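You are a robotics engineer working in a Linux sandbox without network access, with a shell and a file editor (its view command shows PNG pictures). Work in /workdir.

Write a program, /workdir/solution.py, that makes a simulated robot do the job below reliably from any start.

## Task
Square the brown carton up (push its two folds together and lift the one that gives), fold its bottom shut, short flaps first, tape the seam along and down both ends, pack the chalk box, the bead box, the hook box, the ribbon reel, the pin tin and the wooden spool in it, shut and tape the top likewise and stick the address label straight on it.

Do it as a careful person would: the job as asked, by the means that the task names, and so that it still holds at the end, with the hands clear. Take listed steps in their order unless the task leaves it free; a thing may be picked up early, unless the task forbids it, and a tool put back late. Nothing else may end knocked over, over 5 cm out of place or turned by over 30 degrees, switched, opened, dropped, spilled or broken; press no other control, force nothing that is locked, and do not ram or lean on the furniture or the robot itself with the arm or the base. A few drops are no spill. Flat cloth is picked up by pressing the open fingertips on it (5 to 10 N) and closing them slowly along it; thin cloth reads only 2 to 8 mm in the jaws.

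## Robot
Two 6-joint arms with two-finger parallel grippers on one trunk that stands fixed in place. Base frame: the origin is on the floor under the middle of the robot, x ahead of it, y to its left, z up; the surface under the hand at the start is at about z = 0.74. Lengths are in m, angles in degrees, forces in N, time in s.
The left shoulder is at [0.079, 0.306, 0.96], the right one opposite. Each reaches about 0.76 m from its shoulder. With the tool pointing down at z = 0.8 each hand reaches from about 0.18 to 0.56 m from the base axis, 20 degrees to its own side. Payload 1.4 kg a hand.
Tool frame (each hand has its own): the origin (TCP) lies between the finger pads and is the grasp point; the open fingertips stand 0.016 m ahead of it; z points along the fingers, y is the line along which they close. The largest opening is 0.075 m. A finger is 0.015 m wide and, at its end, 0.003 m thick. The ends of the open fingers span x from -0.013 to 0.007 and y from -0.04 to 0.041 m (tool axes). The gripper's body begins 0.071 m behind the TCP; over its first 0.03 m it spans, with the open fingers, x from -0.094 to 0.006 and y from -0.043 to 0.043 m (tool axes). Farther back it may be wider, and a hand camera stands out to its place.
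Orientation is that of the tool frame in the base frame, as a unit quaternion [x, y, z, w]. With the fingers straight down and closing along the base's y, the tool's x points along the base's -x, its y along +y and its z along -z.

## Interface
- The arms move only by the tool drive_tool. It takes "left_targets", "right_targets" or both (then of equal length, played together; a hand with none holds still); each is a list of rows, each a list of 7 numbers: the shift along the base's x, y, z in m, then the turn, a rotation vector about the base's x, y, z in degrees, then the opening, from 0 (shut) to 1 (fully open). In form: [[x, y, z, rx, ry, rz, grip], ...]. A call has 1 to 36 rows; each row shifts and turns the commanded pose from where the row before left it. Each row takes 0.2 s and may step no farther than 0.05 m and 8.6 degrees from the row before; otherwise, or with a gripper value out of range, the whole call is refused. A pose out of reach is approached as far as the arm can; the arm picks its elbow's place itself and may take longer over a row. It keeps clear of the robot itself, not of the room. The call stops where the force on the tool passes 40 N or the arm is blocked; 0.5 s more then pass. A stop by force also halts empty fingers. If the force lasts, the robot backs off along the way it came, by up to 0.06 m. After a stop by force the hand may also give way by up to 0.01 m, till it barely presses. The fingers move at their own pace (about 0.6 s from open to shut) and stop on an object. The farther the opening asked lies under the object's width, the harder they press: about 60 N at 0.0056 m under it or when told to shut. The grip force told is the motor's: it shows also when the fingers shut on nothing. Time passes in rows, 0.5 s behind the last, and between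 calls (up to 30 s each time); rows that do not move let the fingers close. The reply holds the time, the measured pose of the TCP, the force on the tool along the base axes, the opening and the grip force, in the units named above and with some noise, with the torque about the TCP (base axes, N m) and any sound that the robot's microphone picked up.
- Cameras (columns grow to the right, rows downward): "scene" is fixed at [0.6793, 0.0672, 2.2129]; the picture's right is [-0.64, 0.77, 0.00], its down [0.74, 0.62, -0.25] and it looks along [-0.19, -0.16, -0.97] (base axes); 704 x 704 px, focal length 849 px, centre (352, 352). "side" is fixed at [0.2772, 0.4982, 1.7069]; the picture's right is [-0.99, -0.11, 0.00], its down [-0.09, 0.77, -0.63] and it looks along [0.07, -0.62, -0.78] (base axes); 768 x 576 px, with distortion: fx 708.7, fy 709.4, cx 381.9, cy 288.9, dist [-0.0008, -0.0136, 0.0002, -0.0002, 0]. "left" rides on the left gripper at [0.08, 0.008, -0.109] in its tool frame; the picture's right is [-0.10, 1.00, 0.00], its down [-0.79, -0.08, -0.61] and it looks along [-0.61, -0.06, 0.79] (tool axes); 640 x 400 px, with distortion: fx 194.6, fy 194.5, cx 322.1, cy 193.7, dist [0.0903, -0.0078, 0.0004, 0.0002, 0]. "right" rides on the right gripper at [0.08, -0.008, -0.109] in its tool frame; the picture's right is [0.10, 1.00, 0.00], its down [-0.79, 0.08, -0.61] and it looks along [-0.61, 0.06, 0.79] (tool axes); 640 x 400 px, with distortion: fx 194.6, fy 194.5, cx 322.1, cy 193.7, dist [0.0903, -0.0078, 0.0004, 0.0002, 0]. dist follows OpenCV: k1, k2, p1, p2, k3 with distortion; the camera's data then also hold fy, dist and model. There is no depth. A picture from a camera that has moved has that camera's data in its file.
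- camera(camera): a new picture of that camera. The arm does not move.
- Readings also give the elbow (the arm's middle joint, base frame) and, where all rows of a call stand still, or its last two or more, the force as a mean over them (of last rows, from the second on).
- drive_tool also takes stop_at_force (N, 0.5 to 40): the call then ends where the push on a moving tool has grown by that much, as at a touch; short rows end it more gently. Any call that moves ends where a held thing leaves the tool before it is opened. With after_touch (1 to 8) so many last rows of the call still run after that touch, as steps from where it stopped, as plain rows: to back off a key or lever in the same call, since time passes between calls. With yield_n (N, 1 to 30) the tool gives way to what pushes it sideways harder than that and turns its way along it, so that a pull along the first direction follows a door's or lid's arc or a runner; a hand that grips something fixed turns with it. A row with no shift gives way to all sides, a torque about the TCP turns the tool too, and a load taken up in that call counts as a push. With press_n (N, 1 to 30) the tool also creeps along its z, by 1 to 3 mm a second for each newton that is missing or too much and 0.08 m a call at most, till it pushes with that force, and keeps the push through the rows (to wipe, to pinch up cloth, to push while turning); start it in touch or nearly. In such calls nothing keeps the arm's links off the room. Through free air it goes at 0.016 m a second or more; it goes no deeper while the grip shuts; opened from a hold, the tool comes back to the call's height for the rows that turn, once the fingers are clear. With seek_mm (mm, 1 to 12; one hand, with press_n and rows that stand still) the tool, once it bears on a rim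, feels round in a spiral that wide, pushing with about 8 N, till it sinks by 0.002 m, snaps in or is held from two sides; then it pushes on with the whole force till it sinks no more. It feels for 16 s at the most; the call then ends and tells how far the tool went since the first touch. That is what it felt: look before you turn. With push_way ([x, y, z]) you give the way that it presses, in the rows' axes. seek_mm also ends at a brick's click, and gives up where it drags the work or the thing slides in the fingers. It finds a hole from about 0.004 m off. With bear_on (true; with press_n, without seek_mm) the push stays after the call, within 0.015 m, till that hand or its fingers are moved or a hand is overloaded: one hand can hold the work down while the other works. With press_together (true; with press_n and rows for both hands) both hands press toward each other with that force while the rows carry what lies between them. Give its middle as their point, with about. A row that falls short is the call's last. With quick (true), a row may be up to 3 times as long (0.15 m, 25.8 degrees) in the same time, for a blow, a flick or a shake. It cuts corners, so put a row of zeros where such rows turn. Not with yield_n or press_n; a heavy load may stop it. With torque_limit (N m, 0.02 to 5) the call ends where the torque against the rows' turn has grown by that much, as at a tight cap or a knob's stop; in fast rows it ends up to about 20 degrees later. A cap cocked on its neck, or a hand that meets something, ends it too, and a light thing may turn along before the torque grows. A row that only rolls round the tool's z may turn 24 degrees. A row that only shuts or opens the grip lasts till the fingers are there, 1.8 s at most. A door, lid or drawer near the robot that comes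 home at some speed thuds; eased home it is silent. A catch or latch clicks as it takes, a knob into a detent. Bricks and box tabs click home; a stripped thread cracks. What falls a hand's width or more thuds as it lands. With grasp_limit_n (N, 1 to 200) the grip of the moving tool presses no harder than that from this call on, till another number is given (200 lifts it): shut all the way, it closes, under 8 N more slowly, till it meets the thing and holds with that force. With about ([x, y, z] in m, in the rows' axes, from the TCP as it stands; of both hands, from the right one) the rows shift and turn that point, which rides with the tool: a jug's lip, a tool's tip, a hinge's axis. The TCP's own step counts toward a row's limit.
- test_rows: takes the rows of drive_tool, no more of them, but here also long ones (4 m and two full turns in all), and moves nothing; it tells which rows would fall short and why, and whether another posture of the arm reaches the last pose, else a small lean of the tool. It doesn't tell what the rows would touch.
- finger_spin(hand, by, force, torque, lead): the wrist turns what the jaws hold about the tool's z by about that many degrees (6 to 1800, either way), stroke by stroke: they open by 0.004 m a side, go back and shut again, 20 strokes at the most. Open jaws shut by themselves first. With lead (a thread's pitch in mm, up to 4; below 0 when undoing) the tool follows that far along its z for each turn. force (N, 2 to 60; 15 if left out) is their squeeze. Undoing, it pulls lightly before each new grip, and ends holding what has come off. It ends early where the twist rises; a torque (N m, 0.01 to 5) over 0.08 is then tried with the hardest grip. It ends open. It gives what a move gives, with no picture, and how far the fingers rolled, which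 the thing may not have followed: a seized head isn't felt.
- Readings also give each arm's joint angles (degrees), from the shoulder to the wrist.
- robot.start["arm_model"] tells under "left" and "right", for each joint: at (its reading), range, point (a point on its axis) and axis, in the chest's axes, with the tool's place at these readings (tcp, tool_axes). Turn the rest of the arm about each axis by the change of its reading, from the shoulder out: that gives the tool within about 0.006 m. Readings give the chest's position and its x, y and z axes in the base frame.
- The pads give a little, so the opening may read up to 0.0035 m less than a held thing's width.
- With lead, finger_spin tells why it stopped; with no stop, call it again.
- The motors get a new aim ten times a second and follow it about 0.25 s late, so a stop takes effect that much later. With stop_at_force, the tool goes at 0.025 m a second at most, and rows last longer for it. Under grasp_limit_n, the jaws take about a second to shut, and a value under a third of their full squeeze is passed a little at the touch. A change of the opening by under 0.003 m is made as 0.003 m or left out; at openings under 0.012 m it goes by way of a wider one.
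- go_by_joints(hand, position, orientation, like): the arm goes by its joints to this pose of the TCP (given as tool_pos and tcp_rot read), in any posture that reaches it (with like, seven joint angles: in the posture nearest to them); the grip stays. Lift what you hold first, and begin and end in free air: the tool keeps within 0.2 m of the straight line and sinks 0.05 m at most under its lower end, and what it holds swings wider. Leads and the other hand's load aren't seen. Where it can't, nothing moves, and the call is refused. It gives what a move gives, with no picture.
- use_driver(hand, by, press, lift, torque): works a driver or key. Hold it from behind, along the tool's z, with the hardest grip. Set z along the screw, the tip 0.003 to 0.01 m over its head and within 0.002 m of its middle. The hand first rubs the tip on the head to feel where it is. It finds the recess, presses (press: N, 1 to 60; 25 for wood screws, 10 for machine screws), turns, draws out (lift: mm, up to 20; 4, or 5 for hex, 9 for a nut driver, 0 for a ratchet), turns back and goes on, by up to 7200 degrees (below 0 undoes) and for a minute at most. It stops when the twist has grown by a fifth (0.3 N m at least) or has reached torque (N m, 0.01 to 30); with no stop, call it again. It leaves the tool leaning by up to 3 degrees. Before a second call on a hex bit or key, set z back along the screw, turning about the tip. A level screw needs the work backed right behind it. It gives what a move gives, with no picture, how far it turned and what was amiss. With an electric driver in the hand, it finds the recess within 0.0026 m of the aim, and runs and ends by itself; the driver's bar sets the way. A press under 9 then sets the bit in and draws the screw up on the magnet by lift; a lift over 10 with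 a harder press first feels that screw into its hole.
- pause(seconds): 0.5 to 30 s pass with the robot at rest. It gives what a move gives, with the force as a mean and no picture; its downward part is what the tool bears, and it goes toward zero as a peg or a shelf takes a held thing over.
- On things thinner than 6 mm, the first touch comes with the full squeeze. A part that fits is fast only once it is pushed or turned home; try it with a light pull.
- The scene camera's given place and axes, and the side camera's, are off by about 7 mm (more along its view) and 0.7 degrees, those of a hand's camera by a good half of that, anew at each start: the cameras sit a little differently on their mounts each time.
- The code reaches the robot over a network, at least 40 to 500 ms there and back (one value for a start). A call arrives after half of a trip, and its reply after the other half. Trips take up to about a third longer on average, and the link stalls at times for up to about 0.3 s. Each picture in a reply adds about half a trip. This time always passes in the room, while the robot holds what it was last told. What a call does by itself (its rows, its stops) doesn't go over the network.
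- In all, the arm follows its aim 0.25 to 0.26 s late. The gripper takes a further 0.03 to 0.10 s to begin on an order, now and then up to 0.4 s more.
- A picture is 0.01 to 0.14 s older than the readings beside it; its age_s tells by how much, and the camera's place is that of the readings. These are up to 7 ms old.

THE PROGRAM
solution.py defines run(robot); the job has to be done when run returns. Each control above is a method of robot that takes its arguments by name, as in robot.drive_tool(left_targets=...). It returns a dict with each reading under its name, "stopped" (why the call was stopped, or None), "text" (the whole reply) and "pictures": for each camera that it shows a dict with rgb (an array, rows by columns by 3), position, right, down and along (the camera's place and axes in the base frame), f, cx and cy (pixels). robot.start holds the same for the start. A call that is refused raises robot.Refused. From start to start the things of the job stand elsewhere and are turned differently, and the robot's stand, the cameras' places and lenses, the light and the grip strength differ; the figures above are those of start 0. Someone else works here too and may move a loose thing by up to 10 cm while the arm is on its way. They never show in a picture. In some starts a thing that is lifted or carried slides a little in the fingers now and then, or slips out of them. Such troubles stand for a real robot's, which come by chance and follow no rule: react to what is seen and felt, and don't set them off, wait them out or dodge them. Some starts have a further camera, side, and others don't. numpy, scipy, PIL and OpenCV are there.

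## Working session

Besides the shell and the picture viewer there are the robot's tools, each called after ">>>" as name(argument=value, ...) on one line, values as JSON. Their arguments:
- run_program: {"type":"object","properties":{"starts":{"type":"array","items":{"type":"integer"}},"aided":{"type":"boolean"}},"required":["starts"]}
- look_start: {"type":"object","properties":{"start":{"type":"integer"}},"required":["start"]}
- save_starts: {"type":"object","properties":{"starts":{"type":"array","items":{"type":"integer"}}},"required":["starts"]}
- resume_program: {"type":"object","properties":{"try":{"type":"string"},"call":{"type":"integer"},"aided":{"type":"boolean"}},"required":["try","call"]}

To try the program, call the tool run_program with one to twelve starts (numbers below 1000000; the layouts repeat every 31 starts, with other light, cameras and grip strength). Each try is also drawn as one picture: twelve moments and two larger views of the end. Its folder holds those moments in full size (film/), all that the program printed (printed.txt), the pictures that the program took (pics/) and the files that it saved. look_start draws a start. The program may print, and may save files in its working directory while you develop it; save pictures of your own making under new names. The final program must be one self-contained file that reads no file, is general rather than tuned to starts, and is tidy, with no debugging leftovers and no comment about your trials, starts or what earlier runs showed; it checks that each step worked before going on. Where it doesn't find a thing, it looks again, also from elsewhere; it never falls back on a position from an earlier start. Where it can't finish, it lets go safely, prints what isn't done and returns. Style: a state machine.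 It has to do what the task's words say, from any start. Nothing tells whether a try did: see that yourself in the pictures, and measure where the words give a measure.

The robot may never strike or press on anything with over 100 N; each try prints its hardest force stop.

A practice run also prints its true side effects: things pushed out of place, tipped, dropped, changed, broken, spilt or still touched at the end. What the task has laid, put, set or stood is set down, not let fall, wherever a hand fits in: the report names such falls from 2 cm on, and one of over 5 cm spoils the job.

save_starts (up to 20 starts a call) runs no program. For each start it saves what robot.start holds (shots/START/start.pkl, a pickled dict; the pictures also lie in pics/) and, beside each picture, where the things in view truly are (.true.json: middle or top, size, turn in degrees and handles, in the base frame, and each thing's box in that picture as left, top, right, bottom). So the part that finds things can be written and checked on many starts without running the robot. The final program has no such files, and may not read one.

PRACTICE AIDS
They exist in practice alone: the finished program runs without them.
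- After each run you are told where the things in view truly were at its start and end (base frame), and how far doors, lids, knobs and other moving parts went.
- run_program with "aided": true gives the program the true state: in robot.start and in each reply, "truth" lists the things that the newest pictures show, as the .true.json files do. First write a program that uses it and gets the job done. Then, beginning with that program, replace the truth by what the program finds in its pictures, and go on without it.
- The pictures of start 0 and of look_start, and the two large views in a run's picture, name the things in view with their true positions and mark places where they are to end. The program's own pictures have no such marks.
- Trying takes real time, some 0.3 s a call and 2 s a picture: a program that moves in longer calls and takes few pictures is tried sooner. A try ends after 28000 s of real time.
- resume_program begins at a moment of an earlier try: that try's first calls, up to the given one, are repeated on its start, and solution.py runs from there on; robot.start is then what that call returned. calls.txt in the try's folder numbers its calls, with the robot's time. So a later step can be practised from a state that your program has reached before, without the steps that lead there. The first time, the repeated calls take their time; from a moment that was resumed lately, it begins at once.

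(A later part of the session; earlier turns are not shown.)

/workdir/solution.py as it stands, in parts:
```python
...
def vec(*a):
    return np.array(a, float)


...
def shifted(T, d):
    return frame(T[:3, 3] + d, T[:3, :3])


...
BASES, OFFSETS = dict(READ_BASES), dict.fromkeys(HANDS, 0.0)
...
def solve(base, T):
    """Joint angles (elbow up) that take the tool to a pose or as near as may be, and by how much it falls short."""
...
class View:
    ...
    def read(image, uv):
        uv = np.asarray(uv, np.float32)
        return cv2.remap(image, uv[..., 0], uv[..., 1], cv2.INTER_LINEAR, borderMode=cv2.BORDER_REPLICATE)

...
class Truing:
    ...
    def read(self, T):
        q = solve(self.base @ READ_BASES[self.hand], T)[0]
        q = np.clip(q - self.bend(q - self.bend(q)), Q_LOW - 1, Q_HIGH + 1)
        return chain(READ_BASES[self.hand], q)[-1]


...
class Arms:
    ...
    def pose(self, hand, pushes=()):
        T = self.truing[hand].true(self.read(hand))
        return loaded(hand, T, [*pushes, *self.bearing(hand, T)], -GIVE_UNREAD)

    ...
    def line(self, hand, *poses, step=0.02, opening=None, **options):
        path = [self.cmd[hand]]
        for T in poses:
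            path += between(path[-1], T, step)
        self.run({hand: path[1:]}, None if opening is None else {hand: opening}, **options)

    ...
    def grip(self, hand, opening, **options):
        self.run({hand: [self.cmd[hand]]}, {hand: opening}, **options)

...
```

```bash
cd /workdir && ls runs/133_start199 runs/132_start199 v tools | head -150; cat runs/133_start199/printed.txt | tail -30; sed -n 2655,2730p solution.py
```

```text
runs/132_start199:
calls.txt
film
film.png
pics
printed.txt
solution.py

runs/133_start199:
calls.txt
film
film.png
pics
printed.txt
solution.py

tools:
build.py
crop.py
dr.sh
draw.py
dry.py
ed.py
ends.py
exp.sh
gs.sh
last.sh
lc.sh
m.py
mont.py
ortho.py
packed.py
pic.py
sol.sh
tab.py
tr.sh

v:
a.png
a16.png
a21.png
a3.png
a8.png
across.py
all.py
b.png
b1.py
b2.py
built.py
c.png
c1.pkl
c1.py
c157.py
c170.py
c2.py
c3.py
c4.py
c5.py
c6.py
c7.py
c8.py
c9.py
cal.py
cal2.pkl
cal3.pkl
cal3.py
cal_arms.pkl
cuts.py
d1.py
d2.py
d3.py
d4.py
d5.pkl
d5.py
d6.py
d7.py
d8.py
d9.py
dr4.out
dr_2.txt
dr_3.txt
dry.py
dry_out.txt
e1.py
ends128.png
f1.py
fin.py
fin2.py
firstend.py
g1.py
g156.py
g84.py
gdrop.py
gf.py
gun1.py
gun2.py
gun3.py
gun4.py
items.py
k1.py
k2.py
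kp.py
lastend.py
lay.py
ld.py
log.pkl
log.txt
maps.py
moved.py
p1.py
p2.py
p3.pkl
p3.py
p4.py
p5.py
p6.py
p7.py
q1.py
q2.py
q3.py
r1.py
rooms.py
s1.py
s4.py
scene128.png
seq.py
spool.py
spool2.py
spool3.py
spool4.py
t1.py
t10.py
t156.py
t2.pkl
t2.py
t3.py
t4.py
t5.py
t6.py
t7.py
t8.py
t9.py
top.py
tops.py
views.pkl
why.py
x150.py
x151.py
Traceback (most recent call last):
  File "solution.py", line 3478, in run
    job.bend('F', 88)
    ~~~~~~~~^^^^^^^^^
  File "solution.py", line 2681, in bend
    self.go(hand, backed(bent(C, k, flap_hold(C, k, *hold), C.flaps[k]), 0.045), 0.035)
    ~~~~~~~^^^^^^^^^^^^^^^^^^^^^^^^^^^^^^^^^^^^^^^^^^^^^^^^^^^^^^^^^^^^^^^^^^^^^^^^^^^^
  File "solution.py", line 3471, in <lambda>
    job.go = lambda h, T, o: line(h, T, opening=o)
                             ~~~~^^^^^^^^^^^^^^^^^
  File "solution.py", line 2117, in line
    self.run({hand: path[1:]}, None if opening is None else {hand: opening}, **options)
    ~~~~~~~~^^^^^^^^^^^^^^^^^^^^^^^^^^^^^^^^^^^^^^^^^^^^^^^^^^^^^^^^^^^^^^^^^^^^^^^^^^^
  File "solution.py", line 2109, in run
    stop = self.play(paths, openings, **options)
  File "solution.py", line 2089, in play
    was, goal = aims[-1], {h: self.aim(h, p[min(i, len(p) - 1)]) for h, p in paths.items()}
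                              ~~~~~~~~^^^^^^^^^^^^^^^^^^^^^^^^^^
  File "solution.py", line 2059, in aim
    return self.truing[hand].read(loaded(hand, T, self.bearing(hand, T)))
                                  ~~~~~~^^^^^^^^^^^^^^^^^^^^^^^^^^^^^^^^
  File "solution.py", line 232, in loaded
    q = reach(hand, T)
  File "solution.py", line 201, in reach
    raise Trouble('a pose is out of the reach of the %s arm' % hand)
<run_path>.Trouble: a pose is out of the reach of the left arm

        self.required(best(means(), lambda plan: plan[:1], LEAST_MARGIN), 'shift the carton')[1]()
        self.locate(loose(0.012, 4, 1.5, 3, 6))

    def swing_over(self):
        """Lifts the carton by two points off its middle, so that it swings onto its side, and lays it down."""
        plans = self.required(plan_swing(self.carton, self.room.blocks(), self.slippery), 'turn the carton over')
        at, C = self.clamp_ends(PIVOT, plans), self.carton
        self.arms.both(at(C, 0.028), step=0.005)
        leaning = C.but(about(near_foot(C) + (WIDTH + 2 * BOARD) * C.f, turn(C.e, -12)) @ C.T)
        if self.locate(loose(0.004, 1.5, tilt=2), (), HANDS, [C, leaning]).f[2] > -0.08:
            self.slippery += plans.values()
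            self.arms.both(at(C, 0.028, 0, 0.02), step=0.008)
            raise Trouble('the fingertips slide on the carton')
        farther, past, nearer = (C.but(shifted(C.T, ahead * C.f)) for ahead in (0.045, -0.02, -0.04))
        self.carton = turned_over(C)
        self.arms.both(at(C, SWING_HEIGHT), at(farther, 0.08), at(farther, 0.059), at(past, 0.054), at(nearer, 0.043), step=0.005)
        self.arms.both(at(nearer, 0.043, 0), at(nearer, 0.05, 0, 0.025), step=0.008)

    def bend(self, k, angle, goal=None):
        """Pinches a flap, draws the carton by it to the goal, if any, and bends it on its crease.

        The hand bears down on an empty carton, which would else tip over rather than bend."""
        arms, C = self.arms, self.carton
        hold = self.required(plan_bend(C, k, angle, self.room.blocks(), goal), 'bend a flap')
        hand = hold[0]
        self.go(hand, backed(bent(C, k, flap_hold(C, k, *hold), C.flaps[k]), 0.045), 0.035)
        C = self.unmoved(loose(0.004, 1.5, 1.5, 3, 3))
        arms.line(hand, bent(C, k, flap_hold(C, k, *hold), C.flaps[k]), step=0.012)
        self.pinch(hand, 40 if k in 'LR' else 60)
        lift = 0.005 if k in 'LR' else 0.002
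        arms.shift(hand, lift * UP)
        C = C.but(goal.T) if goal else C
        foot = C.hinge(k)[0] + WIDTH * C.hinge(k)[1] - SIDE[hand] * 0.06 * C.e

        def arc(a, b, lift, force=0.0):
            poses = [shifted(bent(C, k, flap_hold(C, k, *hold), x), lift * UP) for x in np.linspace(a, b, int(abs(b - a) / 6) + 2)]
            return [loaded(hand, T, [(-force * UP, foot)]) for T in poses]

        def rise(a):
            """How far the hand is above where it belongs at an angle. A carton that tilts lifts it."""
            return arms.pose(hand)[2, 3] - arc(a, a, lift)[0][2, 3]

        trial, bearing_down = min(angle, C.flaps[k] + 24), 3.5 * (angle > 60 and not C.sealed)
        arms.line(hand, *arc(C.flaps[k], trial, lift), step=0.008)
        reached, level = trial, rise(trial)
        if level > 0.016:
            arms.line(hand, *arc(trial, C.flaps[k], 0), step=0.008)
            self.carton = C
            raise Trouble('a flap jams')
        if passes_corner(C, k) and trial + 15 < PAST_CORNER < angle:
            arms.line(hand, *arc(trial, PAST_CORNER, lift, bearing_down), step=0.008)
            if rise(PAST_CORNER) < level + 0.012:
                reached = PAST_CORNER
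            else:
                # A finger has caught on that corner: the flap is taken anew, nearer to its end.
                arms.line(hand, *arc(PAST_CORNER, trial, 0), step=0.008)
                arms.grip(hand, 0.022)
                hold = (*hold[:2], hold[2] + 0.005, hold[3])
                arms.line(hand, *arc(trial, trial, 0))
                self.pinch(hand, 60)
        arms.line(hand, *arc(reached, angle, lift, bearing_down), step=0.008)
        arms.line(hand, *arc(angle, 0.53 * angle, 0), step=0.008)
        still_tilted = angle > 60 and rise(0.53 * angle) > level + 0.012
        if still_tilted:
            arms.line(hand, *arc(0.53 * angle, 0.25 * angle, 0), step=0.008)
        self.carton = C.but(**{k: (0.25 if still_tilted else 0.48) * angle})
        self.let_go(hand, 0.028)

    def press_short_flaps(self):
        """Presses both short flaps down into the carton, each against the other."""
        arms, C = self.arms, self.carton
        plans = self.required(plan_press(C, self.room.blocks()), 'press the short flaps')

        def poses(angles, force, up=0.0):
            spots = {h: pressing(C, h, plans[h], a) for h, a in zip(HANDS, angles)}
```

```bash
cd /workdir && tail -n 32 runs/133_start199/solution.py; echo ------; tail -n 45 runs/132_start199/solution.py; cat runs/132_start199/printed.txt | tail -20; sed -n 238,250p runs/129_start199/calls.txt | cut -c1-200
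```

```text
                upset = True


def run(robot):
    global plan_bend
    e = heading(-55); n = np.cross(e, UP); ax = np.cross(UP, n)
    pos = lambda a: 0.06 * (np.sin(np.radians(a)) * n + np.cos(np.radians(a)) * UP)
    A = np.linspace(88, 24, 13)
    robot.drive_tool(left_targets=[[*map(float, pos(y) - pos(x) + 0.009 / 12 * UP), *map(float, ax * (y - x)), 0.0] for x, y in zip(A, A[1:])])
    robot.drive_tool(left_targets=[[0, 0, 0, 0, 0, 0, 0.4]])
    job = Job(robot); arms = job.arms
    def truth(what):
        t = {x['name'].replace('brown carton', 'C'): x for x in robot.camera(camera='left')['truth']}
        g = lambda k, f='now': t.get(k, {}).get(f)
        print(what, 'z %.4f cmd %.4f' % (arms.pose('left')[2, 3], arms.cmd['left'][2, 3]), 'w', arms.width('left'), 'tilt', g('C', 'tilt'), 'yaw', g('C', 'yaw'), 'F', g('C back bottom flap'))
        return t
    t = truth('start'); C = upright(vec(0.5, -0.2, 0), t['C']['yaw'], False, N=42, F=24, L=87, R=87)
    C = job.carton = C.but(shifted(C.T, (arms.pose('left') - bent(C, 'F', flap_hold(C, 'F', 'left', 20, 0.098, -1), 24))[:3, 3]))
    offset = C.T[:3, 3] - t['C']['centre']
    job.room.blocks = lambda *a: []
    job.unmoved = lambda s: job.carton
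    line = arms.line
    job.go = lambda h, T, o: line(h, T, opening=o)
    def logged(*a, **k):
        line(*a, **k); truth('line')
    arms.line = logged
    for along in (0.088, 0.097):
        print('== along', along)
        plan_bend = lambda *a: (9, ('left', 20, along, -1))
        job.bend('F', 88)
        t = truth('done')
        job.carton = C.but(frame(t['C']['centre'] + offset, rz(t['C']['yaw'])), F=t['C back bottom flap']['now'])
------
import numpy as np
def run(robot):
    yaw = np.radians(-55); e = np.array([np.cos(yaw), np.sin(yaw), 0]); UP = np.array([0, 0, 1.]); n = np.cross(e, UP); ax = np.cross(UP, n)
    pos = lambda a: 0.06 * (np.sin(np.radians(a)) * n + np.cos(np.radians(a)) * UP)
    st = {'a': 88.0}
    def go(b, dz=0.0, look=True):
        A = np.linspace(st['a'], b, max(int(abs(b - st['a']) / 5), 2) + 1); st['a'] = b
        r = robot.drive_tool(left_targets=[[*map(float, pos(y) - pos(x) + dz / (len(A) - 1) * UP), *map(float, ax * (y - x)), 0.0] for x, y in zip(A, A[1:])])
        if look:
            t = {x['name'].replace('brown carton', 'C'): x for c in ('left', 'right') for x in robot.camera(camera=c)['truth']}
            g = lambda k, f='now': t.get(k, {}).get(f)
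            print(b, dz, 'z', r['left_tool_pos'][2], 'F', r['left_force'], 'Me %.2f' % (np.array(r['left_torque']) @ ax), 'tilt', g('C', 'tilt'), 'yaw', g('C', 'yaw'),
                  'F', g('C back bottom flap'), 'N', g('C front bottom flap'), 'L', g('C left bottom flap'), 'R', g('C right bottom flap'), 'sk', g('C left wall'))
    def regrip(lean, out):
        a = np.radians(st['a']); m = np.cos(a) * n - np.sin(a) * UP
        robot.drive_tool(left_targets=[[0, 0, 0, 0, 0, 0, 0.3]])
        robot.drive_tool(left_targets=[[*map(float, -out / 3 * e), *map(float, m * lean / 3), 0.3]] * 3)
        print('regrip', lean, out, robot.drive_tool(left_targets=[[0, 0, 0, 0, 0, 0, 0]], grasp_limit_n=60)['left_grip_width'])
    go(24, 0.009)
    regrip(0, 0)
    go(40, -0.009, False)
    for b in (58, 68): go(b)
    go(24, 0.009)
    regrip(10, 0)
    go(40, -0.009, False)
    for b in (58, 68): go(b)
    go(30, 0.009)
    regrip(-10, 0.005)
    go(40, -0.009, False)
    for b in (58, 68, 88): go(b)
24 0.009 z 0.9895 F [-0.9, 0.6, 0.4] Me 0.11 tilt 90 yaw -53.0 F 26.6 N 42.0 L 87.0 R 87.5 sk 91.2
regrip 0 0 0.0026
58 0.0 z 0.9681 F [-2.1, 2.5, 12.1] Me -1.23 tilt 85 yaw -59.0 F 51.0 N 41.7 L 87.0 R 87.5 sk 89.3
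68 0.0 z 0.976 F [-4.9, 1.2, 15.2] Me -1.68 tilt 78 yaw -59.0 F 50.9 N 42.1 L 87.3 R 87.8 sk 88.9
24 0.009 z 0.9815 F [-0.4, -0.1, -0.8] Me -0.01 tilt 90 yaw -57.0 F 25.3 N 41.9 L 87.0 R 85.8 sk 89.1
regrip 10 0 0.0027
58 0.0 z 0.9545 F [-0.4, 0.3, 3.7] Me -0.20 tilt 90 yaw -58.0 F 57.8 N 41.6 L 87.2 R 88.2 sk 88.9
68 0.0 z 0.9457 F [0.6, 0.4, 2.7] Me -0.21 tilt 90 yaw -58.0 F 67.9 N 41.6 L 87.7 R 88.8 sk 88.5
30 0.009 z 0.9724 F [0.2, -0.4, 0.4] Me 0.02 tilt 90 yaw -58.0 F 31.4 N 41.6 L 87.0 R 86.0 sk 89.1
regrip -10 0.005 0.0027
58 0.0 z 0.9512 F [-0.2, -0.1, 3.1] Me -0.11 tilt 90 yaw -58.0 F 58.5 N 41.6 L 87.1 R 88.1 sk 89.1
68 0.0 z 0.944 F [0.9, 2.3, 4.4] Me -0.19 tilt 90 yaw -58.0 F 68.1 N 41.6 L 87.8 R 88.8 sk 88.7
88 0.0 z 0.9418 F [-4.1, 2.6, 10.9] Me -1.36 tilt 84 yaw -59.0 F 79.8 N 41.6 L 88.8 R 89.3 sk 88.5
238 348.0 s camera
239 348.2 s camera
240 350.0 s drive_tool
241 351.2 s drive_tool
242 352.2 s drive_tool
243 354.0 s drive_tool
244 357.4 s drive_tool
245 360.1 s drive_tool
246 361.3 s drive_tool
247 362.5 s drive_tool
248 364.6 s drive_tool
249 364.7 s camera
250 364.9 s camera
```

```bash
cd /workdir && python3 - <<'E'
s=open('runs/133_start199/solution.py').read()
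s=s.replace("job.go = lambda h, T, o: line(h, T, opening=o)","job.go = lambda h, T, o: arms.grip(h, o)\n    job.let_go = lambda h, o: arms.grip(h, o)")
open('solution.py','w').write(s)
E
```

```text
(no output)
```

>>> resume_program(try="129_start199", call=244, aided=true)

```text
start 199: the program crashed; ended at 364 s after 5 calls; force stops 0; side effects: none; picture: runs/134_start199/film.png
truly, at the start (base frame, m): brown carton middle [0.478, -0.051, 0.742], turned -93.0 degrees; chalk box middle [0.445, 0.13, 0.752], turned 64.0 degrees; brown carton inside top [0.433, -0.048, 0.818], turned -93.0 degrees; bead box middle [0.318, 0.271, 0.757], turned -11.0 degrees; hook box middle [0.529, 0.133, 0.75], turned -121.0 degrees; ribbon reel middle [0.405, 0.274, 0.754], turned -13.0 degrees; pin tin middle [0.368, 0.158, 0.753], turned 74.0 degrees; wooden spool middle [0.616, 0.264, 0.76], turned 104.0 degrees; address label middle [0.648, 0.136, 0.815], turned -81.0 degrees; spool rod middle [0.424, 0.354, 0.794], turned -94.0 degrees; cone holder middle [0.331, 0.356, 0.757], turned -94.0 degrees; spool rod middle [0.466, 0.351, 0.794], turned -94.0 degrees; brown carton front bottom flap middle [0.389, -0.046, 0.742], turned to 0.0 degrees (shut 90.0, open 0.0); brown carton left bottom flap middle [0.395, -0.011, 0.748], turned to 0.0 degrees (shut 90.0, open 0.0); spool rod middle [0.508, 0.348, 0.794], turned -94.0 degrees; cone holder middle [0.335, 0.416, 0.757], turned -94.0 degrees
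truly, at the end (base frame, m): brown carton middle [0.423, -0.266, 0.866], turned -53.0 degrees; chalk box middle [0.445, 0.13, 0.752], turned 64.0 degrees; brown carton inside top [0.484, -0.219, 0.911], turned -53.0 degrees; bead box middle [0.318, 0.271, 0.757], turned -11.0 degrees; hook box middle [0.529, 0.133, 0.75], turned -121.0 degrees; ribbon reel middle [0.405, 0.274, 0.754], turned -13.0 degrees; pin tin middle [0.368, 0.158, 0.753], turned 74.0 degrees; wooden spool middle [0.616, 0.264, 0.76], turned 104.0 degrees; address label middle [0.648, 0.136, 0.815], turned -81.0 degrees; brown carton left bottom flap middle [0.439, -0.161, 0.915], turned to 87.0 degrees (shut 90.0, open 0.0); brown carton back bottom flap middle [0.533, -0.184, 0.951], turned to 25.9 degrees (shut 90.0, open 0.0); brown carton left wall middle [0.417, -0.131, 0.866], turned to 89.1 degrees (shut 90.0, open 0.0); brown carton front bottom flap middle [0.443, -0.25, 0.946], turned to 41.9 degrees (shut 90.0, open 0.0); brown carton back wall middle [0.546, -0.174, 0.866], turned to 90.9 degrees (shut 90.0, open 0.0); brown carton right bottom flap middle [0.53, -0.278, 0.916], turned to 85.9 degrees (shut 90.0, open 0.0); brown carton left top flap middle [0.419, -0.133, 0.782], turned to 5.1 degrees (shut 90.0, open 0.0)
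truly, parts that move: brown carton front bottom flap turns from 90 (shut) to 0 (open) degrees: 0 at the start, 0 to 42.3 on the way, 41.9 at the end; brown carton left bottom flap turns from 90 (shut) to 0 (open) degrees: 0 at the start, 0 to 87.9 on the way, 87 at the end; brown carton left wall turns from 90 (shut) to 0 (open) degrees: 88.3 at the start, 88.3 to 91.2 on the way, 89.1 at the end; brown carton back bottom flap turns from 90 (shut) to 0 (open) degrees: 52.1 at the start, 25.9 to 52.1 on the way, 25.9 at the end; brown carton back wall turns from 90 (shut) to 0 (open) degrees: 91.7 at the start, 88.8 to 91.7 on the way, 90.9 at the end; brown carton right bottom flap turns from 90 (shut) to 0 (open) degrees: 88.4 at the start, 85.9 to 88.4 on the way, 85.9 at the end; brown carton left top flap turns from 90 (shut) to 0 (open) degrees: 5 at the start, 5 to 5.1 on the way, 5.1 at the end
start z 0.9714 cmd 0.9714 w 0.0298 tilt 90 yaw -53.0 F 25.9
== along 0.088
Traceback (most recent call last):
  File "solution.py", line 3479, in run
    job.bend('F', 88)
    ~~~~~~~~^^^^^^^^^
  File "solution.py", line 2683, in bend
    arms.line(hand, bent(C, k, flap_hold(C, k, *hold), C.flaps[k]), step=0.012)
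    ~~~~~~~~~^^^^^^^^^^^^^^^^^^^^^^^^^^^^^^^^^^^^^^^^^^^^^^^^^^^^^^^^^^^^^^^^^^
  File "solution.py", line 3474, in logged
    line(*a, **k); truth('line')
    ~~~~^^^^^^^^^
  File "solution.py", line 2117, in line
    self.run({hand: path[1:]}, None if opening is None else {hand: opening}, **options)
    ~~~~~~~~^^^^^^^^^^^^^^^^^^^^^^^^^^^^^^^^^^^^^^^^^^^^^^^^^^^^^^^^^^^^^^^^^^^^^^^^^^^
  File "solution.py", line 2109, in run
    stop = self.play(paths, openings, **options)
  File "solution.py", line 2089, in play
    was, goal = aims[-1], {h: self.aim(h, p[min(i, len(p) - 1)]) for h, p in paths.items()}
                              ~~~~~~~~^^^^^^^^^^^^^^^^^^^^^^^^^^
  File "solution.py", line 2059, in aim
    return self.truing[hand].read(loaded(hand, T, self.bearing(hand, T)))
                                  ~~~~~~^^^^^^^^^^^^^^^^^^^^^^^^^^^^^^^^
  File "solution.py", line 232, in loaded
    q = reach(hand, T)
  File "solution.py", line 201, in reach
    raise Trouble('a pose is out of the reach of the %s arm' % hand)
<run_path>.Trouble: a pose is out of the reach of the left arm
```

```bash
cd /workdir && cp bak/solution134.py solution.py; cat runs/134_start199/printed.txt
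```

```text
start z 0.9714 cmd 0.9714 w 0.0298 tilt 90 yaw -53.0 F 25.9
== along 0.088
Traceback (most recent call last):
  File "solution.py", line 3479, in run
    job.bend('F', 88)
    ~~~~~~~~^^^^^^^^^
  File "solution.py", line 2683, in bend
    arms.line(hand, bent(C, k, flap_hold(C, k, *hold), C.flaps[k]), step=0.012)
    ~~~~~~~~~^^^^^^^^^^^^^^^^^^^^^^^^^^^^^^^^^^^^^^^^^^^^^^^^^^^^^^^^^^^^^^^^^^
  File "solution.py", line 3474, in logged
    line(*a, **k); truth('line')
    ~~~~^^^^^^^^^
  File "solution.py", line 2117, in line
    self.run({hand: path[1:]}, None if opening is None else {hand: opening}, **options)
    ~~~~~~~~^^^^^^^^^^^^^^^^^^^^^^^^^^^^^^^^^^^^^^^^^^^^^^^^^^^^^^^^^^^^^^^^^^^^^^^^^^^
  File "solution.py", line 2109, in run
    stop = self.play(paths, openings, **options)
  File "solution.py", line 2089, in play
    was, goal = aims[-1], {h: self.aim(h, p[min(i, len(p) - 1)]) for h, p in paths.items()}
                              ~~~~~~~~^^^^^^^^^^^^^^^^^^^^^^^^^^
  File "solution.py", line 2059, in aim
    return self.truing[hand].read(loaded(hand, T, self.bearing(hand, T)))
                                  ~~~~~~^^^^^^^^^^^^^^^^^^^^^^^^^^^^^^^^
  File "solution.py", line 232, in loaded
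    q = reach(hand, T)
  File "solution.py", line 201, in reach
    raise Trouble('a pose is out of the reach of the %s arm' % hand)
<run_path>.Trouble: a pose is out of the reach of the left arm
```

```bash
cd /workdir && sed -n 190,240p solution.py; python3 - <<'E'
s=open('runs/134_start199/solution.py').read()
s=s.replace("    global plan_bend\n","""    global plan_bend, loaded
    loaded0 = loaded
    def loaded(hand, T, *a):
        for back in (0, 0.01, 0.02, 0.04):
            d = back * vec(-0.7, 0.7, 0)
            try:
                return shifted(loaded0(hand, shifted(T, d), *a), -d)
            except Trouble:
                pass
        return T
""")
open('solution.py','w').write(s)
E
```

```text
def ik(hand, T):
    """Joint angles for a tool pose, or None beyond the arm's length."""
    q, short = solve(BASES[hand], T)
    return None if short > 0 else q


def reach(hand, T):
    q, short = solve(BASES[hand], T)
    if short > 0.015:
        raise Trouble('a pose is out of the reach of the %s arm' % hand)
    return q


def wrist_radius(q):
    """How far the wrist stands out from the axis of the first joint."""
    (_, upper), (c, s), (hand, _) = cos_sin(q[1]), cos_sin(q[1] + q[2] - 90), cos_sin(q[1] + q[2] + q[3] - 90)
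    return 0.02 + UPPER * upper + FORE[0] * c + FORE[1] * s + WRIST * hand


def spare(hand, q):
    """Degrees that the joints have to spare; negative where a pose is out of reach."""
    if q is None:
        return -90.0
    read = q - OFFSETS[hand]
    return float(min((read - Q_LOW).min(), (Q_HIGH - read).min(), q[2] - 26.0, 500 * (wrist_radius(q) - 0.07)))


def joint_axes(hand, q):
    """A point on the axis of each joint, and the axes."""
    shoulder, elbow, pitch, yaw, _ = chain(BASES[hand], q)
    points = [arm_base(hand)] + [T[:3, 3] for T in (shoulder, elbow, pitch, yaw, yaw)]
    return np.array(points), np.array([UP, shoulder[:3, 1], elbow[:3, 1], pitch[:3, 1], yaw[:3, 2], yaw[:3, 0]])


GIVE_READ = 1 / vec(4.5, 4.5, 4.5, 0.28, 0.28, 0.21)
GIVE_UNREAD = vec(0.05, 0.05, 0.08, 0.5, 1.35, 0.3)


def loaded(hand, T, pushes, give=GIVE_READ + GIVE_UNREAD):
    """The command under which the soft joints hold the tool at T while it pushes with (force, point) pairs."""
    q = reach(hand, T)
    points, ways = joint_axes(hand, q)
    return fk(hand, q + give * sum((np.cross(p - points, f) * ways).sum(axis=1) for f, p in pushes))


# ---------------------------------------------------------------- room and clearances

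class Block:
    """A box in the room, given by the frame of its middle and its half sizes. Fingers may touch it if it is work."""
```

>>> resume_program(try="129_start199", call=244, aided=true)

```text
start 199: the program crashed; ended at 373 s after 13 calls; force stops 1, the hardest at 61 N; side effects: np carton back is still touched; np carton back bottom is still touched; np carton left bottom is still touched; np carton front bottom is still touched; picture: runs/135_start199/film.png
truly, at the start (base frame, m): brown carton middle [0.478, -0.051, 0.742], turned -93.0 degrees; chalk box middle [0.445, 0.13, 0.752], turned 64.0 degrees; brown carton inside top [0.433, -0.048, 0.818], turned -93.0 degrees; bead box middle [0.318, 0.271, 0.757], turned -11.0 degrees; hook box middle [0.529, 0.133, 0.75], turned -121.0 degrees; ribbon reel middle [0.405, 0.274, 0.754], turned -13.0 degrees; pin tin middle [0.368, 0.158, 0.753], turned 74.0 degrees; wooden spool middle [0.616, 0.264, 0.76], turned 104.0 degrees; address label middle [0.648, 0.136, 0.815], turned -81.0 degrees; spool rod middle [0.424, 0.354, 0.794], turned -94.0 degrees; cone holder middle [0.331, 0.356, 0.757], turned -94.0 degrees; spool rod middle [0.466, 0.351, 0.794], turned -94.0 degrees; brown carton front bottom flap middle [0.389, -0.046, 0.742], turned to 0.0 degrees (shut 90.0, open 0.0); brown carton left bottom flap middle [0.395, -0.011, 0.748], turned to 0.0 degrees (shut 90.0, open 0.0); spool rod middle [0.508, 0.348, 0.794], turned -94.0 degrees; cone holder middle [0.335, 0.416, 0.757], turned -94.0 degrees
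truly, at the end (base frame, m): brown carton middle [0.362, -0.24, 0.873], turned -63.0 degrees; chalk box middle [0.445, 0.13, 0.752], turned 64.0 degrees; bead box middle [0.318, 0.271, 0.757], turned -11.0 degrees; hook box middle [0.529, 0.133, 0.75], turned -121.0 degrees; ribbon reel middle [0.405, 0.274, 0.754], turned -13.0 degrees; pin tin middle [0.368, 0.158, 0.753], turned 74.0 degrees; wooden spool middle [0.616, 0.264, 0.76], turned 104.0 degrees; address label middle [0.648, 0.136, 0.815], turned -81.0 degrees; brown carton back bottom flap middle [0.464, -0.18, 0.966], turned to 41.3 degrees (shut 90.0, open 0.0); brown carton left bottom flap middle [0.39, -0.139, 0.922], turned to 90.8 degrees (shut 90.0, open 0.0); brown carton back wall middle [0.497, -0.169, 0.89], turned to 90.0 degrees (shut 90.0, open 0.0); brown carton left wall middle [0.378, -0.106, 0.873], turned to 90.0 degrees (shut 90.0, open 0.0); brown carton front bottom flap middle [0.374, -0.228, 0.953], turned to 43.0 degrees (shut 90.0, open 0.0); brown carton right bottom flap middle [0.457, -0.27, 0.935], turned to 86.4 degrees (shut 90.0, open 0.0); brown carton back top flap middle [0.508, -0.17, 0.802], turned to 0.9 degrees (shut 90.0, open 0.0); brown carton left top flap middle [0.391, -0.109, 0.79], turned to 5.1 degrees (shut 90.0, open 0.0)
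truly, parts that move: brown carton front bottom flap turns from 90 (shut) to 0 (open) degrees: 0 at the start, 0 to 43.1 on the way, 43 at the end; brown carton left bottom flap turns from 90 (shut) to 0 (open) degrees: 0 at the start, 0 to 106.4 on the way, 90.8 at the end; brown carton left wall turns from 90 (shut) to 0 (open) degrees: 88.3 at the start, 88.3 to 91.2 on the way, 90 at the end; brown carton back bottom flap turns from 90 (shut) to 0 (open) degrees: 52.1 at the start, 25.9 to 52.1 on the way, 41.3 at the end; brown carton back wall turns from 90 (shut) to 0 (open) degrees: 91.7 at the start, 88.8 to 91.7 on the way, 90 at the end; brown carton right bottom flap turns from 90 (shut) to 0 (open) degrees: 88.4 at the start, 85.9 to 88.4 on the way, 86.4 at the end; brown carton left top flap turns from 90 (shut) to 0 (open) degrees: 5 at the start, 5 to 5.1 on the way, 5.1 at the end; brown carton back top flap turns from 90 (shut) to 0 (open) degrees: 2.5 at the start, 0.9 to 2.5 on the way, 0.9 at the end
start z 0.9714 cmd 0.9714 w 0.0298 tilt 90 yaw -53.0 F 25.9
== along 0.088
line z 0.9221 cmd 0.9741 w 0.0354 tilt 93 yaw -65.0 F 39.5
line z 0.9280 cmd 0.9761 w 0.0031 tilt 90 yaw -58.0 F 34.5
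line z 0.9284 cmd 0.9613 w 0.0043 tilt 85 yaw -60.0 F 41.4
Traceback (most recent call last):
  File "solution.py", line 3488, in run
    job.bend('F', 88)
    ~~~~~~~~^^^^^^^^^
  File "solution.py", line 2706, in bend
    arms.line(hand, *arc(trial, PAST_CORNER, lift, bearing_down), step=0.008)
    ~~~~~~~~~^^^^^^^^^^^^^^^^^^^^^^^^^^^^^^^^^^^^^^^^^^^^^^^^^^^^^^^^^^^^^^^^
  File "solution.py", line 3483, in logged
    line(*a, **k); truth('line')
    ~~~~^^^^^^^^^
  File "solution.py", line 2117, in line
    self.run({hand: path[1:]}, None if opening is None else {hand: opening}, **options)
    ~~~~~~~~^^^^^^^^^^^^^^^^^^^^^^^^^^^^^^^^^^^^^^^^^^^^^^^^^^^^^^^^^^^^^^^^^^^^^^^^^^^
  File "solution.py", line 2111, in run
    raise Trouble(stop)
<run_path>.Trouble: stopped in row 4 (left hand): the force on the tool passed its limit at 61 N (the readings are from after the stop) (forearm on the other arm); the commanded pose is now the measured one
```

```bash
cd /workdir && cp bak/solution134.py solution.py
```

```text
(no output)
```

```bash
cd /workdir && python3 - <<'E'
s=open('runs/134_start199/solution.py').read()
s=s.replace("for along in (0.088, 0.097):","print('short', solve(BASES['left'], arms.pose('left')), 'read', arms.last['left_joint angles'] if hasattr(arms,'last') else robot.start['left_joint angles'])\n    for along in (0.098,):")
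open('solution.py','w').write(s)
E
sed -n 2005,2125p solution.py
```

```text
            if self.clear(branch[-1], q):
                tree.append(branch + [q])
                for rest in sorted(opposite, key=lambda way: joint_distance(q, way[-1]))[:2]:
                    if self.clear(q, rest[-1]):
                        return self.tightened((tree[-1] + rest[::-1])[::-1 if k % 2 else 1])
        return None

    def tightened(self, way):
        """The way with its corners left out or drawn in as far as it stays clear."""
        for k in range(600):
            if len(way) == 2:
                break
            i = 1 + k % (len(way) - 2)
            a, corner, b = way[i - 1:i + 2]
            q = self.near(corner + self.rng.random(6) ** 3 * (a + self.rng.random() * (b - a) - corner), 0.2)
            if k % 100 < 10 and self.clear(a, b):
                del way[i]
            elif sum(joint_distance(end, corner) - joint_distance(end, q) for end in (a, b)) > 1 and self.clear(a, q, b):
                way[i] = q
        return way


class Arms:
    """Drives the two arms. Poses are true ones unless they are called read; cmd is what a hand was last told."""

    def __init__(self, robot):
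        self.robot = robot
        self.last = robot.pause(seconds=0.5)
        self.sent = {h: self.read(h) for h in HANDS}
        self.opening = {h: min(OPEN, self.width(h)) for h in HANDS}
        self.load = dict.fromkeys(HANDS, NO_LOAD)
        self.weight = dict.fromkeys(HANDS, (0.0, TIP))
        self.sounds = []
        self.rng = np.random.default_rng(1)
        self.true_up({h: Truing(h) for h in HANDS})

    def true_up(self, truing):
        self.truing = truing
        BASES.update({h: truing[h].base @ READ_BASES[h] for h in HANDS})
        OFFSETS.update({h: truing[h].offsets for h in HANDS})
        self.cmd = {h: truing[h].true(self.sent[h]) for h in HANDS}

    def read(self, hand):
        return frame(self.last[hand + '_tool_pos'], Rot.from_quat(self.last[hand + '_tcp_rot']).as_matrix())

    def bearing(self, hand, T):
        weight, point = self.weight[hand]
        return [(weight * UP, apply(T, point))]

    def pose(self, hand, pushes=()):
        T = self.truing[hand].true(self.read(hand))
        return loaded(hand, T, [*pushes, *self.bearing(hand, T)], -GIVE_UNREAD)

    def aim(self, hand, T):
        return self.truing[hand].read(loaded(hand, T, self.bearing(hand, T)))

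    def tip(self, hand, pushes=()):
        return apply(self.pose(hand, pushes), TIP)

    def width(self, hand):
        return self.last[hand + '_grip_width']

    def force(self, hand):
        return np.array(self.last[hand + '_force'], float)

    def joints(self, hand):
        return reach(hand, self.pose(hand))

    def shape(self, hand):
        return np.vstack([hand_balls(max(self.opening[hand], self.width(hand))), self.load[hand]])

    def balls(self, hand):
        return arm_balls(hand, self.joints(hand), self.shape(hand))

    def halted(self, hands):
        """Notes that a stop has made the hands' commands what they read."""
        self.sent.update({h: self.read(h) for h in hands})
        self.cmd.update({h: self.pose(h) for h in hands})

    def play(self, paths, openings=None, **options):
        """Runs through the poses of one or both hands. Returns why it stopped early, or None."""
        self.opening.update(openings or {})
        aims = [{h: self.sent[h] for h in paths}]
        for i in range(max(len(p) for p in paths.values())):
            was, goal = aims[-1], {h: self.aim(h, p[min(i, len(p) - 1)]) for h, p in paths.items()}
            n = int(np.max([vec(*gap(was[h], goal[h])) / (0.049, 8.5) for h in paths])) + 1
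            aims += [{h: blend(was[h], goal[h], (k + 1) / n) for h in paths} for k in range(n)]
        for i in range(0, len(aims) - 1, 36):
            part = aims[i:i + 37]
            rows = {h + '_targets': [[*map(float, (b[h] - a[h])[:3, 3]), *map(float, rotvec(b[h][:3, :3] @ a[h][:3, :3].T)),
                                      float(np.clip(self.opening[h] / OPEN, 0, 1))] for a, b in zip(part, part[1:])]
                    for h in paths}
            self.last = self.robot.drive_tool(**rows, **options)
            lines = self.last['text'].split('\n')
            self.sounds += [s.strip() for line in lines if line.startswith('heard:') for s in line[6:].split(',')]
            stop = self.last['stopped'] or next((line for line in lines if 'out of reach' in line), None)
            if stop:
                self.halted([h for h in HANDS if h in paths or h + ' hand' in stop])
                return stop
            self.sent.update(part[-1])
        self.cmd.update({h: p[-1] for h, p in paths.items()})
        return None

    def run(self, paths, openings=None, **options):
        stop = self.play(paths, openings, **options)
        if stop:
            raise Trouble(stop)

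    def line(self, hand, *poses, step=0.02, opening=None, **options):
        path = [self.cmd[hand]]
        for T in poses:
            path += between(path[-1], T, step)
        self.run({hand: path[1:]}, None if opening is None else {hand: opening}, **options)

    def both(self, *pairs, step=0.02):
        """Moves the two hands together through pairs of poses."""
        paths = {h: [self.cmd[h]] for h in HANDS}
        for pair in pairs:
            n = max(len(between(paths[h][-1], pair[h], step)) for h in HANDS)
            for h in HANDS:
                paths[h] += [blend(paths[h][-1], pair[h], (i + 1) / n) for i in range(n)]
```

>>> resume_program(try="129_start199", call=244, aided=true)

```text
start 199: the program ran to its end; ended at 377 s after 20 calls; force stops 0; side effects: none; picture: runs/136_start199/film.png
truly, at the start (base frame, m): brown carton middle [0.478, -0.051, 0.742], turned -93.0 degrees; chalk box middle [0.445, 0.13, 0.752], turned 64.0 degrees; brown carton inside top [0.433, -0.048, 0.818], turned -93.0 degrees; bead box middle [0.318, 0.271, 0.757], turned -11.0 degrees; hook box middle [0.529, 0.133, 0.75], turned -121.0 degrees; ribbon reel middle [0.405, 0.274, 0.754], turned -13.0 degrees; pin tin middle [0.368, 0.158, 0.753], turned 74.0 degrees; wooden spool middle [0.616, 0.264, 0.76], turned 104.0 degrees; address label middle [0.648, 0.136, 0.815], turned -81.0 degrees; spool rod middle [0.424, 0.354, 0.794], turned -94.0 degrees; cone holder middle [0.331, 0.356, 0.757], turned -94.0 degrees; spool rod middle [0.466, 0.351, 0.794], turned -94.0 degrees; brown carton front bottom flap middle [0.389, -0.046, 0.742], turned to 0.0 degrees (shut 90.0, open 0.0); brown carton left bottom flap middle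 [0.395, -0.011, 0.748], turned to 0.0 degrees (shut 90.0, open 0.0); spool rod middle [0.508, 0.348, 0.794], turned -94.0 degrees; cone holder middle [0.335, 0.416, 0.757], turned -94.0 degrees
truly, at the end (base frame, m): brown carton middle [0.41, -0.277, 0.866], turned -53.0 degrees; chalk box middle [0.445, 0.13, 0.752], turned 64.0 degrees; brown carton inside top [0.471, -0.231, 0.911], turned -53.0 degrees; bead box middle [0.318, 0.271, 0.757], turned -11.0 degrees; hook box middle [0.529, 0.133, 0.75], turned -121.0 degrees; ribbon reel middle [0.405, 0.274, 0.754], turned -13.0 degrees; pin tin middle [0.368, 0.158, 0.753], turned 74.0 degrees; wooden spool middle [0.616, 0.264, 0.76], turned 104.0 degrees; address label middle [0.648, 0.136, 0.815], turned -81.0 degrees; brown carton left bottom flap middle [0.428, -0.173, 0.915], turned to 87.0 degrees (shut 90.0, open 0.0); brown carton left wall middle [0.405, -0.142, 0.866], turned to 89.7 degrees (shut 90.0, open 0.0); brown carton back bottom flap middle [0.513, -0.201, 0.945], turned to 42.2 degrees (shut 90.0, open 0.0); brown carton front bottom flap middle [0.43, -0.262, 0.946], turned to 41.8 degrees (shut 90.0, open 0.0); brown carton back wall middle [0.534, -0.186, 0.866], turned to 90.3 degrees (shut 90.0, open 0.0); brown carton left top flap middle [0.407, -0.145, 0.782], turned to 5.1 degrees (shut 90.0, open 0.0); brown carton right bottom flap middle [0.516, -0.291, 0.916], turned to 86.4 degrees (shut 90.0, open 0.0)
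truly, parts that move: brown carton front bottom flap turns from 90 (shut) to 0 (open) degrees: 0 at the start, 0 to 42.3 on the way, 41.8 at the end; brown carton left bottom flap turns from 90 (shut) to 0 (open) degrees: 0 at the start, 0 to 89.2 on the way, 87 at the end; brown carton left wall turns from 90 (shut) to 0 (open) degrees: 88.3 at the start, 88.3 to 91.2 on the way, 89.7 at the end; brown carton back bottom flap turns from 90 (shut) to 0 (open) degrees: 52.1 at the start, 24.2 to 81.1 on the way, 42.2 at the end; brown carton back wall turns from 90 (shut) to 0 (open) degrees: 91.7 at the start, 88.8 to 91.7 on the way, 90.3 at the end; brown carton right bottom flap turns from 90 (shut) to 0 (open) degrees: 88.4 at the start, 85.8 to 89.1 on the way, 86.4 at the end; brown carton left top flap turns from 90 (shut) to 0 (open) degrees: 5 at the start, 5 to 5.1 on the way, 5.1 at the end
start z 0.9714 cmd 0.9714 w 0.0298 tilt 90 yaw -53.0 F 25.9
short (array([-48.93657931,  26.77122344, 101.01659555, -15.69017682,
         1.51427809,  25.88466314]), -0.14193889171716317) read [48.9, 26.2, 0.0, 100.6, -16.2, 91.5, -25.9]
== along 0.098
line z 0.9668 cmd 0.9714 w 0.0347 tilt 90 yaw -53.0 F 25.9
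line z 0.9704 cmd 0.9734 w 0.0026 tilt 90 yaw -53.0 F 24.2
line z 0.9610 cmd 0.9593 w 0.0026 tilt 88 yaw -53.0 F 45.3
line z 0.9407 cmd 0.9237 w 0.0027 tilt 90 yaw -53.0 F 65.5
line z 0.9330 cmd 0.9024 w 0.0027 tilt 86 yaw -54.0 F 81.1
line z 0.9580 cmd 0.9583 w 0.0026 tilt 90 yaw -53.0 F 46.6
done z 0.9579 cmd 0.9583 w 0.0275 tilt 90 yaw -53.0 F 42.2
```

```bash
cd /workdir && cp bak/solution134.py solution.py
```

```text
(no output)
```

```bash
cd /workdir && sed -n 1332,1385p solution.py
```

```text
    p, n, _ = C.hinge(k)
    return about(p, turn(cross(UP, n), angle)) @ T


BEND, PAST_CORNER, PRESS, DEPTH = {'L': 48, 'R': 48, 'N': 88, 'F': 88}, 66, 128, 0.034


def flap_hold(C, k, hand, lean, along, s):
    """The hand on an upright flap: from above near its middle, from the side near its end."""
    p, n, t = C.hinge(k)
    if along < 0.09:
        return frame(p + 0.063 * UP - BOARD / 2 * n + along * t, axes(turn(n, lean) @ -UP, s * n))
    return frame(p + 0.06 * UP - BOARD / 2 * n - along * SIDE[hand] * t, axes(heading(azimuth(SIDE[hand] * t), lean), s * n))


def passes_corner(C, k):
    """Whether a hand that bends this flap has to get the back of a finger past the corner of the other long flap."""
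    return k in 'NF' and C.flaps['N' if k == 'F' else 'F'] > 20


def plan_bend(C, k, angle, blocks, goal=None):
    """A hand and its hold on a flap, with which it can draw the carton to the goal and bend the flap."""
    goal = goal or C
    here, there = (blocks + c.blocks(without=k) for c in (C, goal))
    if k in 'LR' or angle < 0:
        holds = variants(HANDS[::-1], (0, 15, -15, 30, -30, 45, -45), (0, -0.025, 0.025), (1, -1))
    else:
        holds = [(hand, lean, 0.098 + 0.00025 * lean * passes_corner(C, k), s)
                 for hand in HANDS for lean, s in variants((20, 10, 30, 0, 40), (1, -1))]

    def margins(hold):
        first, last, left = (bent(c, k, flap_hold(c, k, *hold), a) for c, a in ((C, C.flaps[k]), (goal, angle), (goal, 0.55 * angle)))
        for pose, around in ((last, there), (backed(first, 0.045), here), (first, here), (backed(left, 0.04), there)):
            yield comfort({hold[0]: pose}, 0.03, around)

    return best(holds, margins)


def pressing(C, hand, option, angle):
    """The pose with the fingertips on a short flap at an angle, the point that they touch and the way that they push."""
    swing, dip, roll = option
    p, n, _ = C.hinge('L' if hand == 'left' else 'R')
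    c, s = cos_sin(angle)
    point, push = p + 0.06 * (c * UP + s * n), c * n - s * UP
    R = pointing(azimuth(n) + SIDE[hand] * swing, dip - 10 * ramp(-angle, -PRESS, -85), SIDE[hand] * roll)
    return tipped(point - (BOARD + 0.003) * push, R), point, push


def plan_press(C, blocks):
    """For each hand, how it points while it presses its short flap down."""
    shapes = {a: blocks + C.but(L=a, R=a).blocks() for a in (PRESS, 30, 90)}
    options = variants((0, 15, 30, -15, 45), (55, 62, 70), (0, 20, -20, 40, -40))
    plans = {}
    for hand in HANDS:
```

```bash
cd /workdir && cmp solution.py bak/solution134.py && tail -n 12 solution.py && grep -n -c "truth" solution.py
```

```text
                if upset:
                    state, upset = self.regroup(state), False
                self.guesses = [self.carton]
                state = state()
            except self.troubles as trouble:
                print('Trouble in %s: %s' % (state.__name__, trouble))
                upset = True


def run(robot):
    job = Job(robot)
    job.run(job.survey)
0
```

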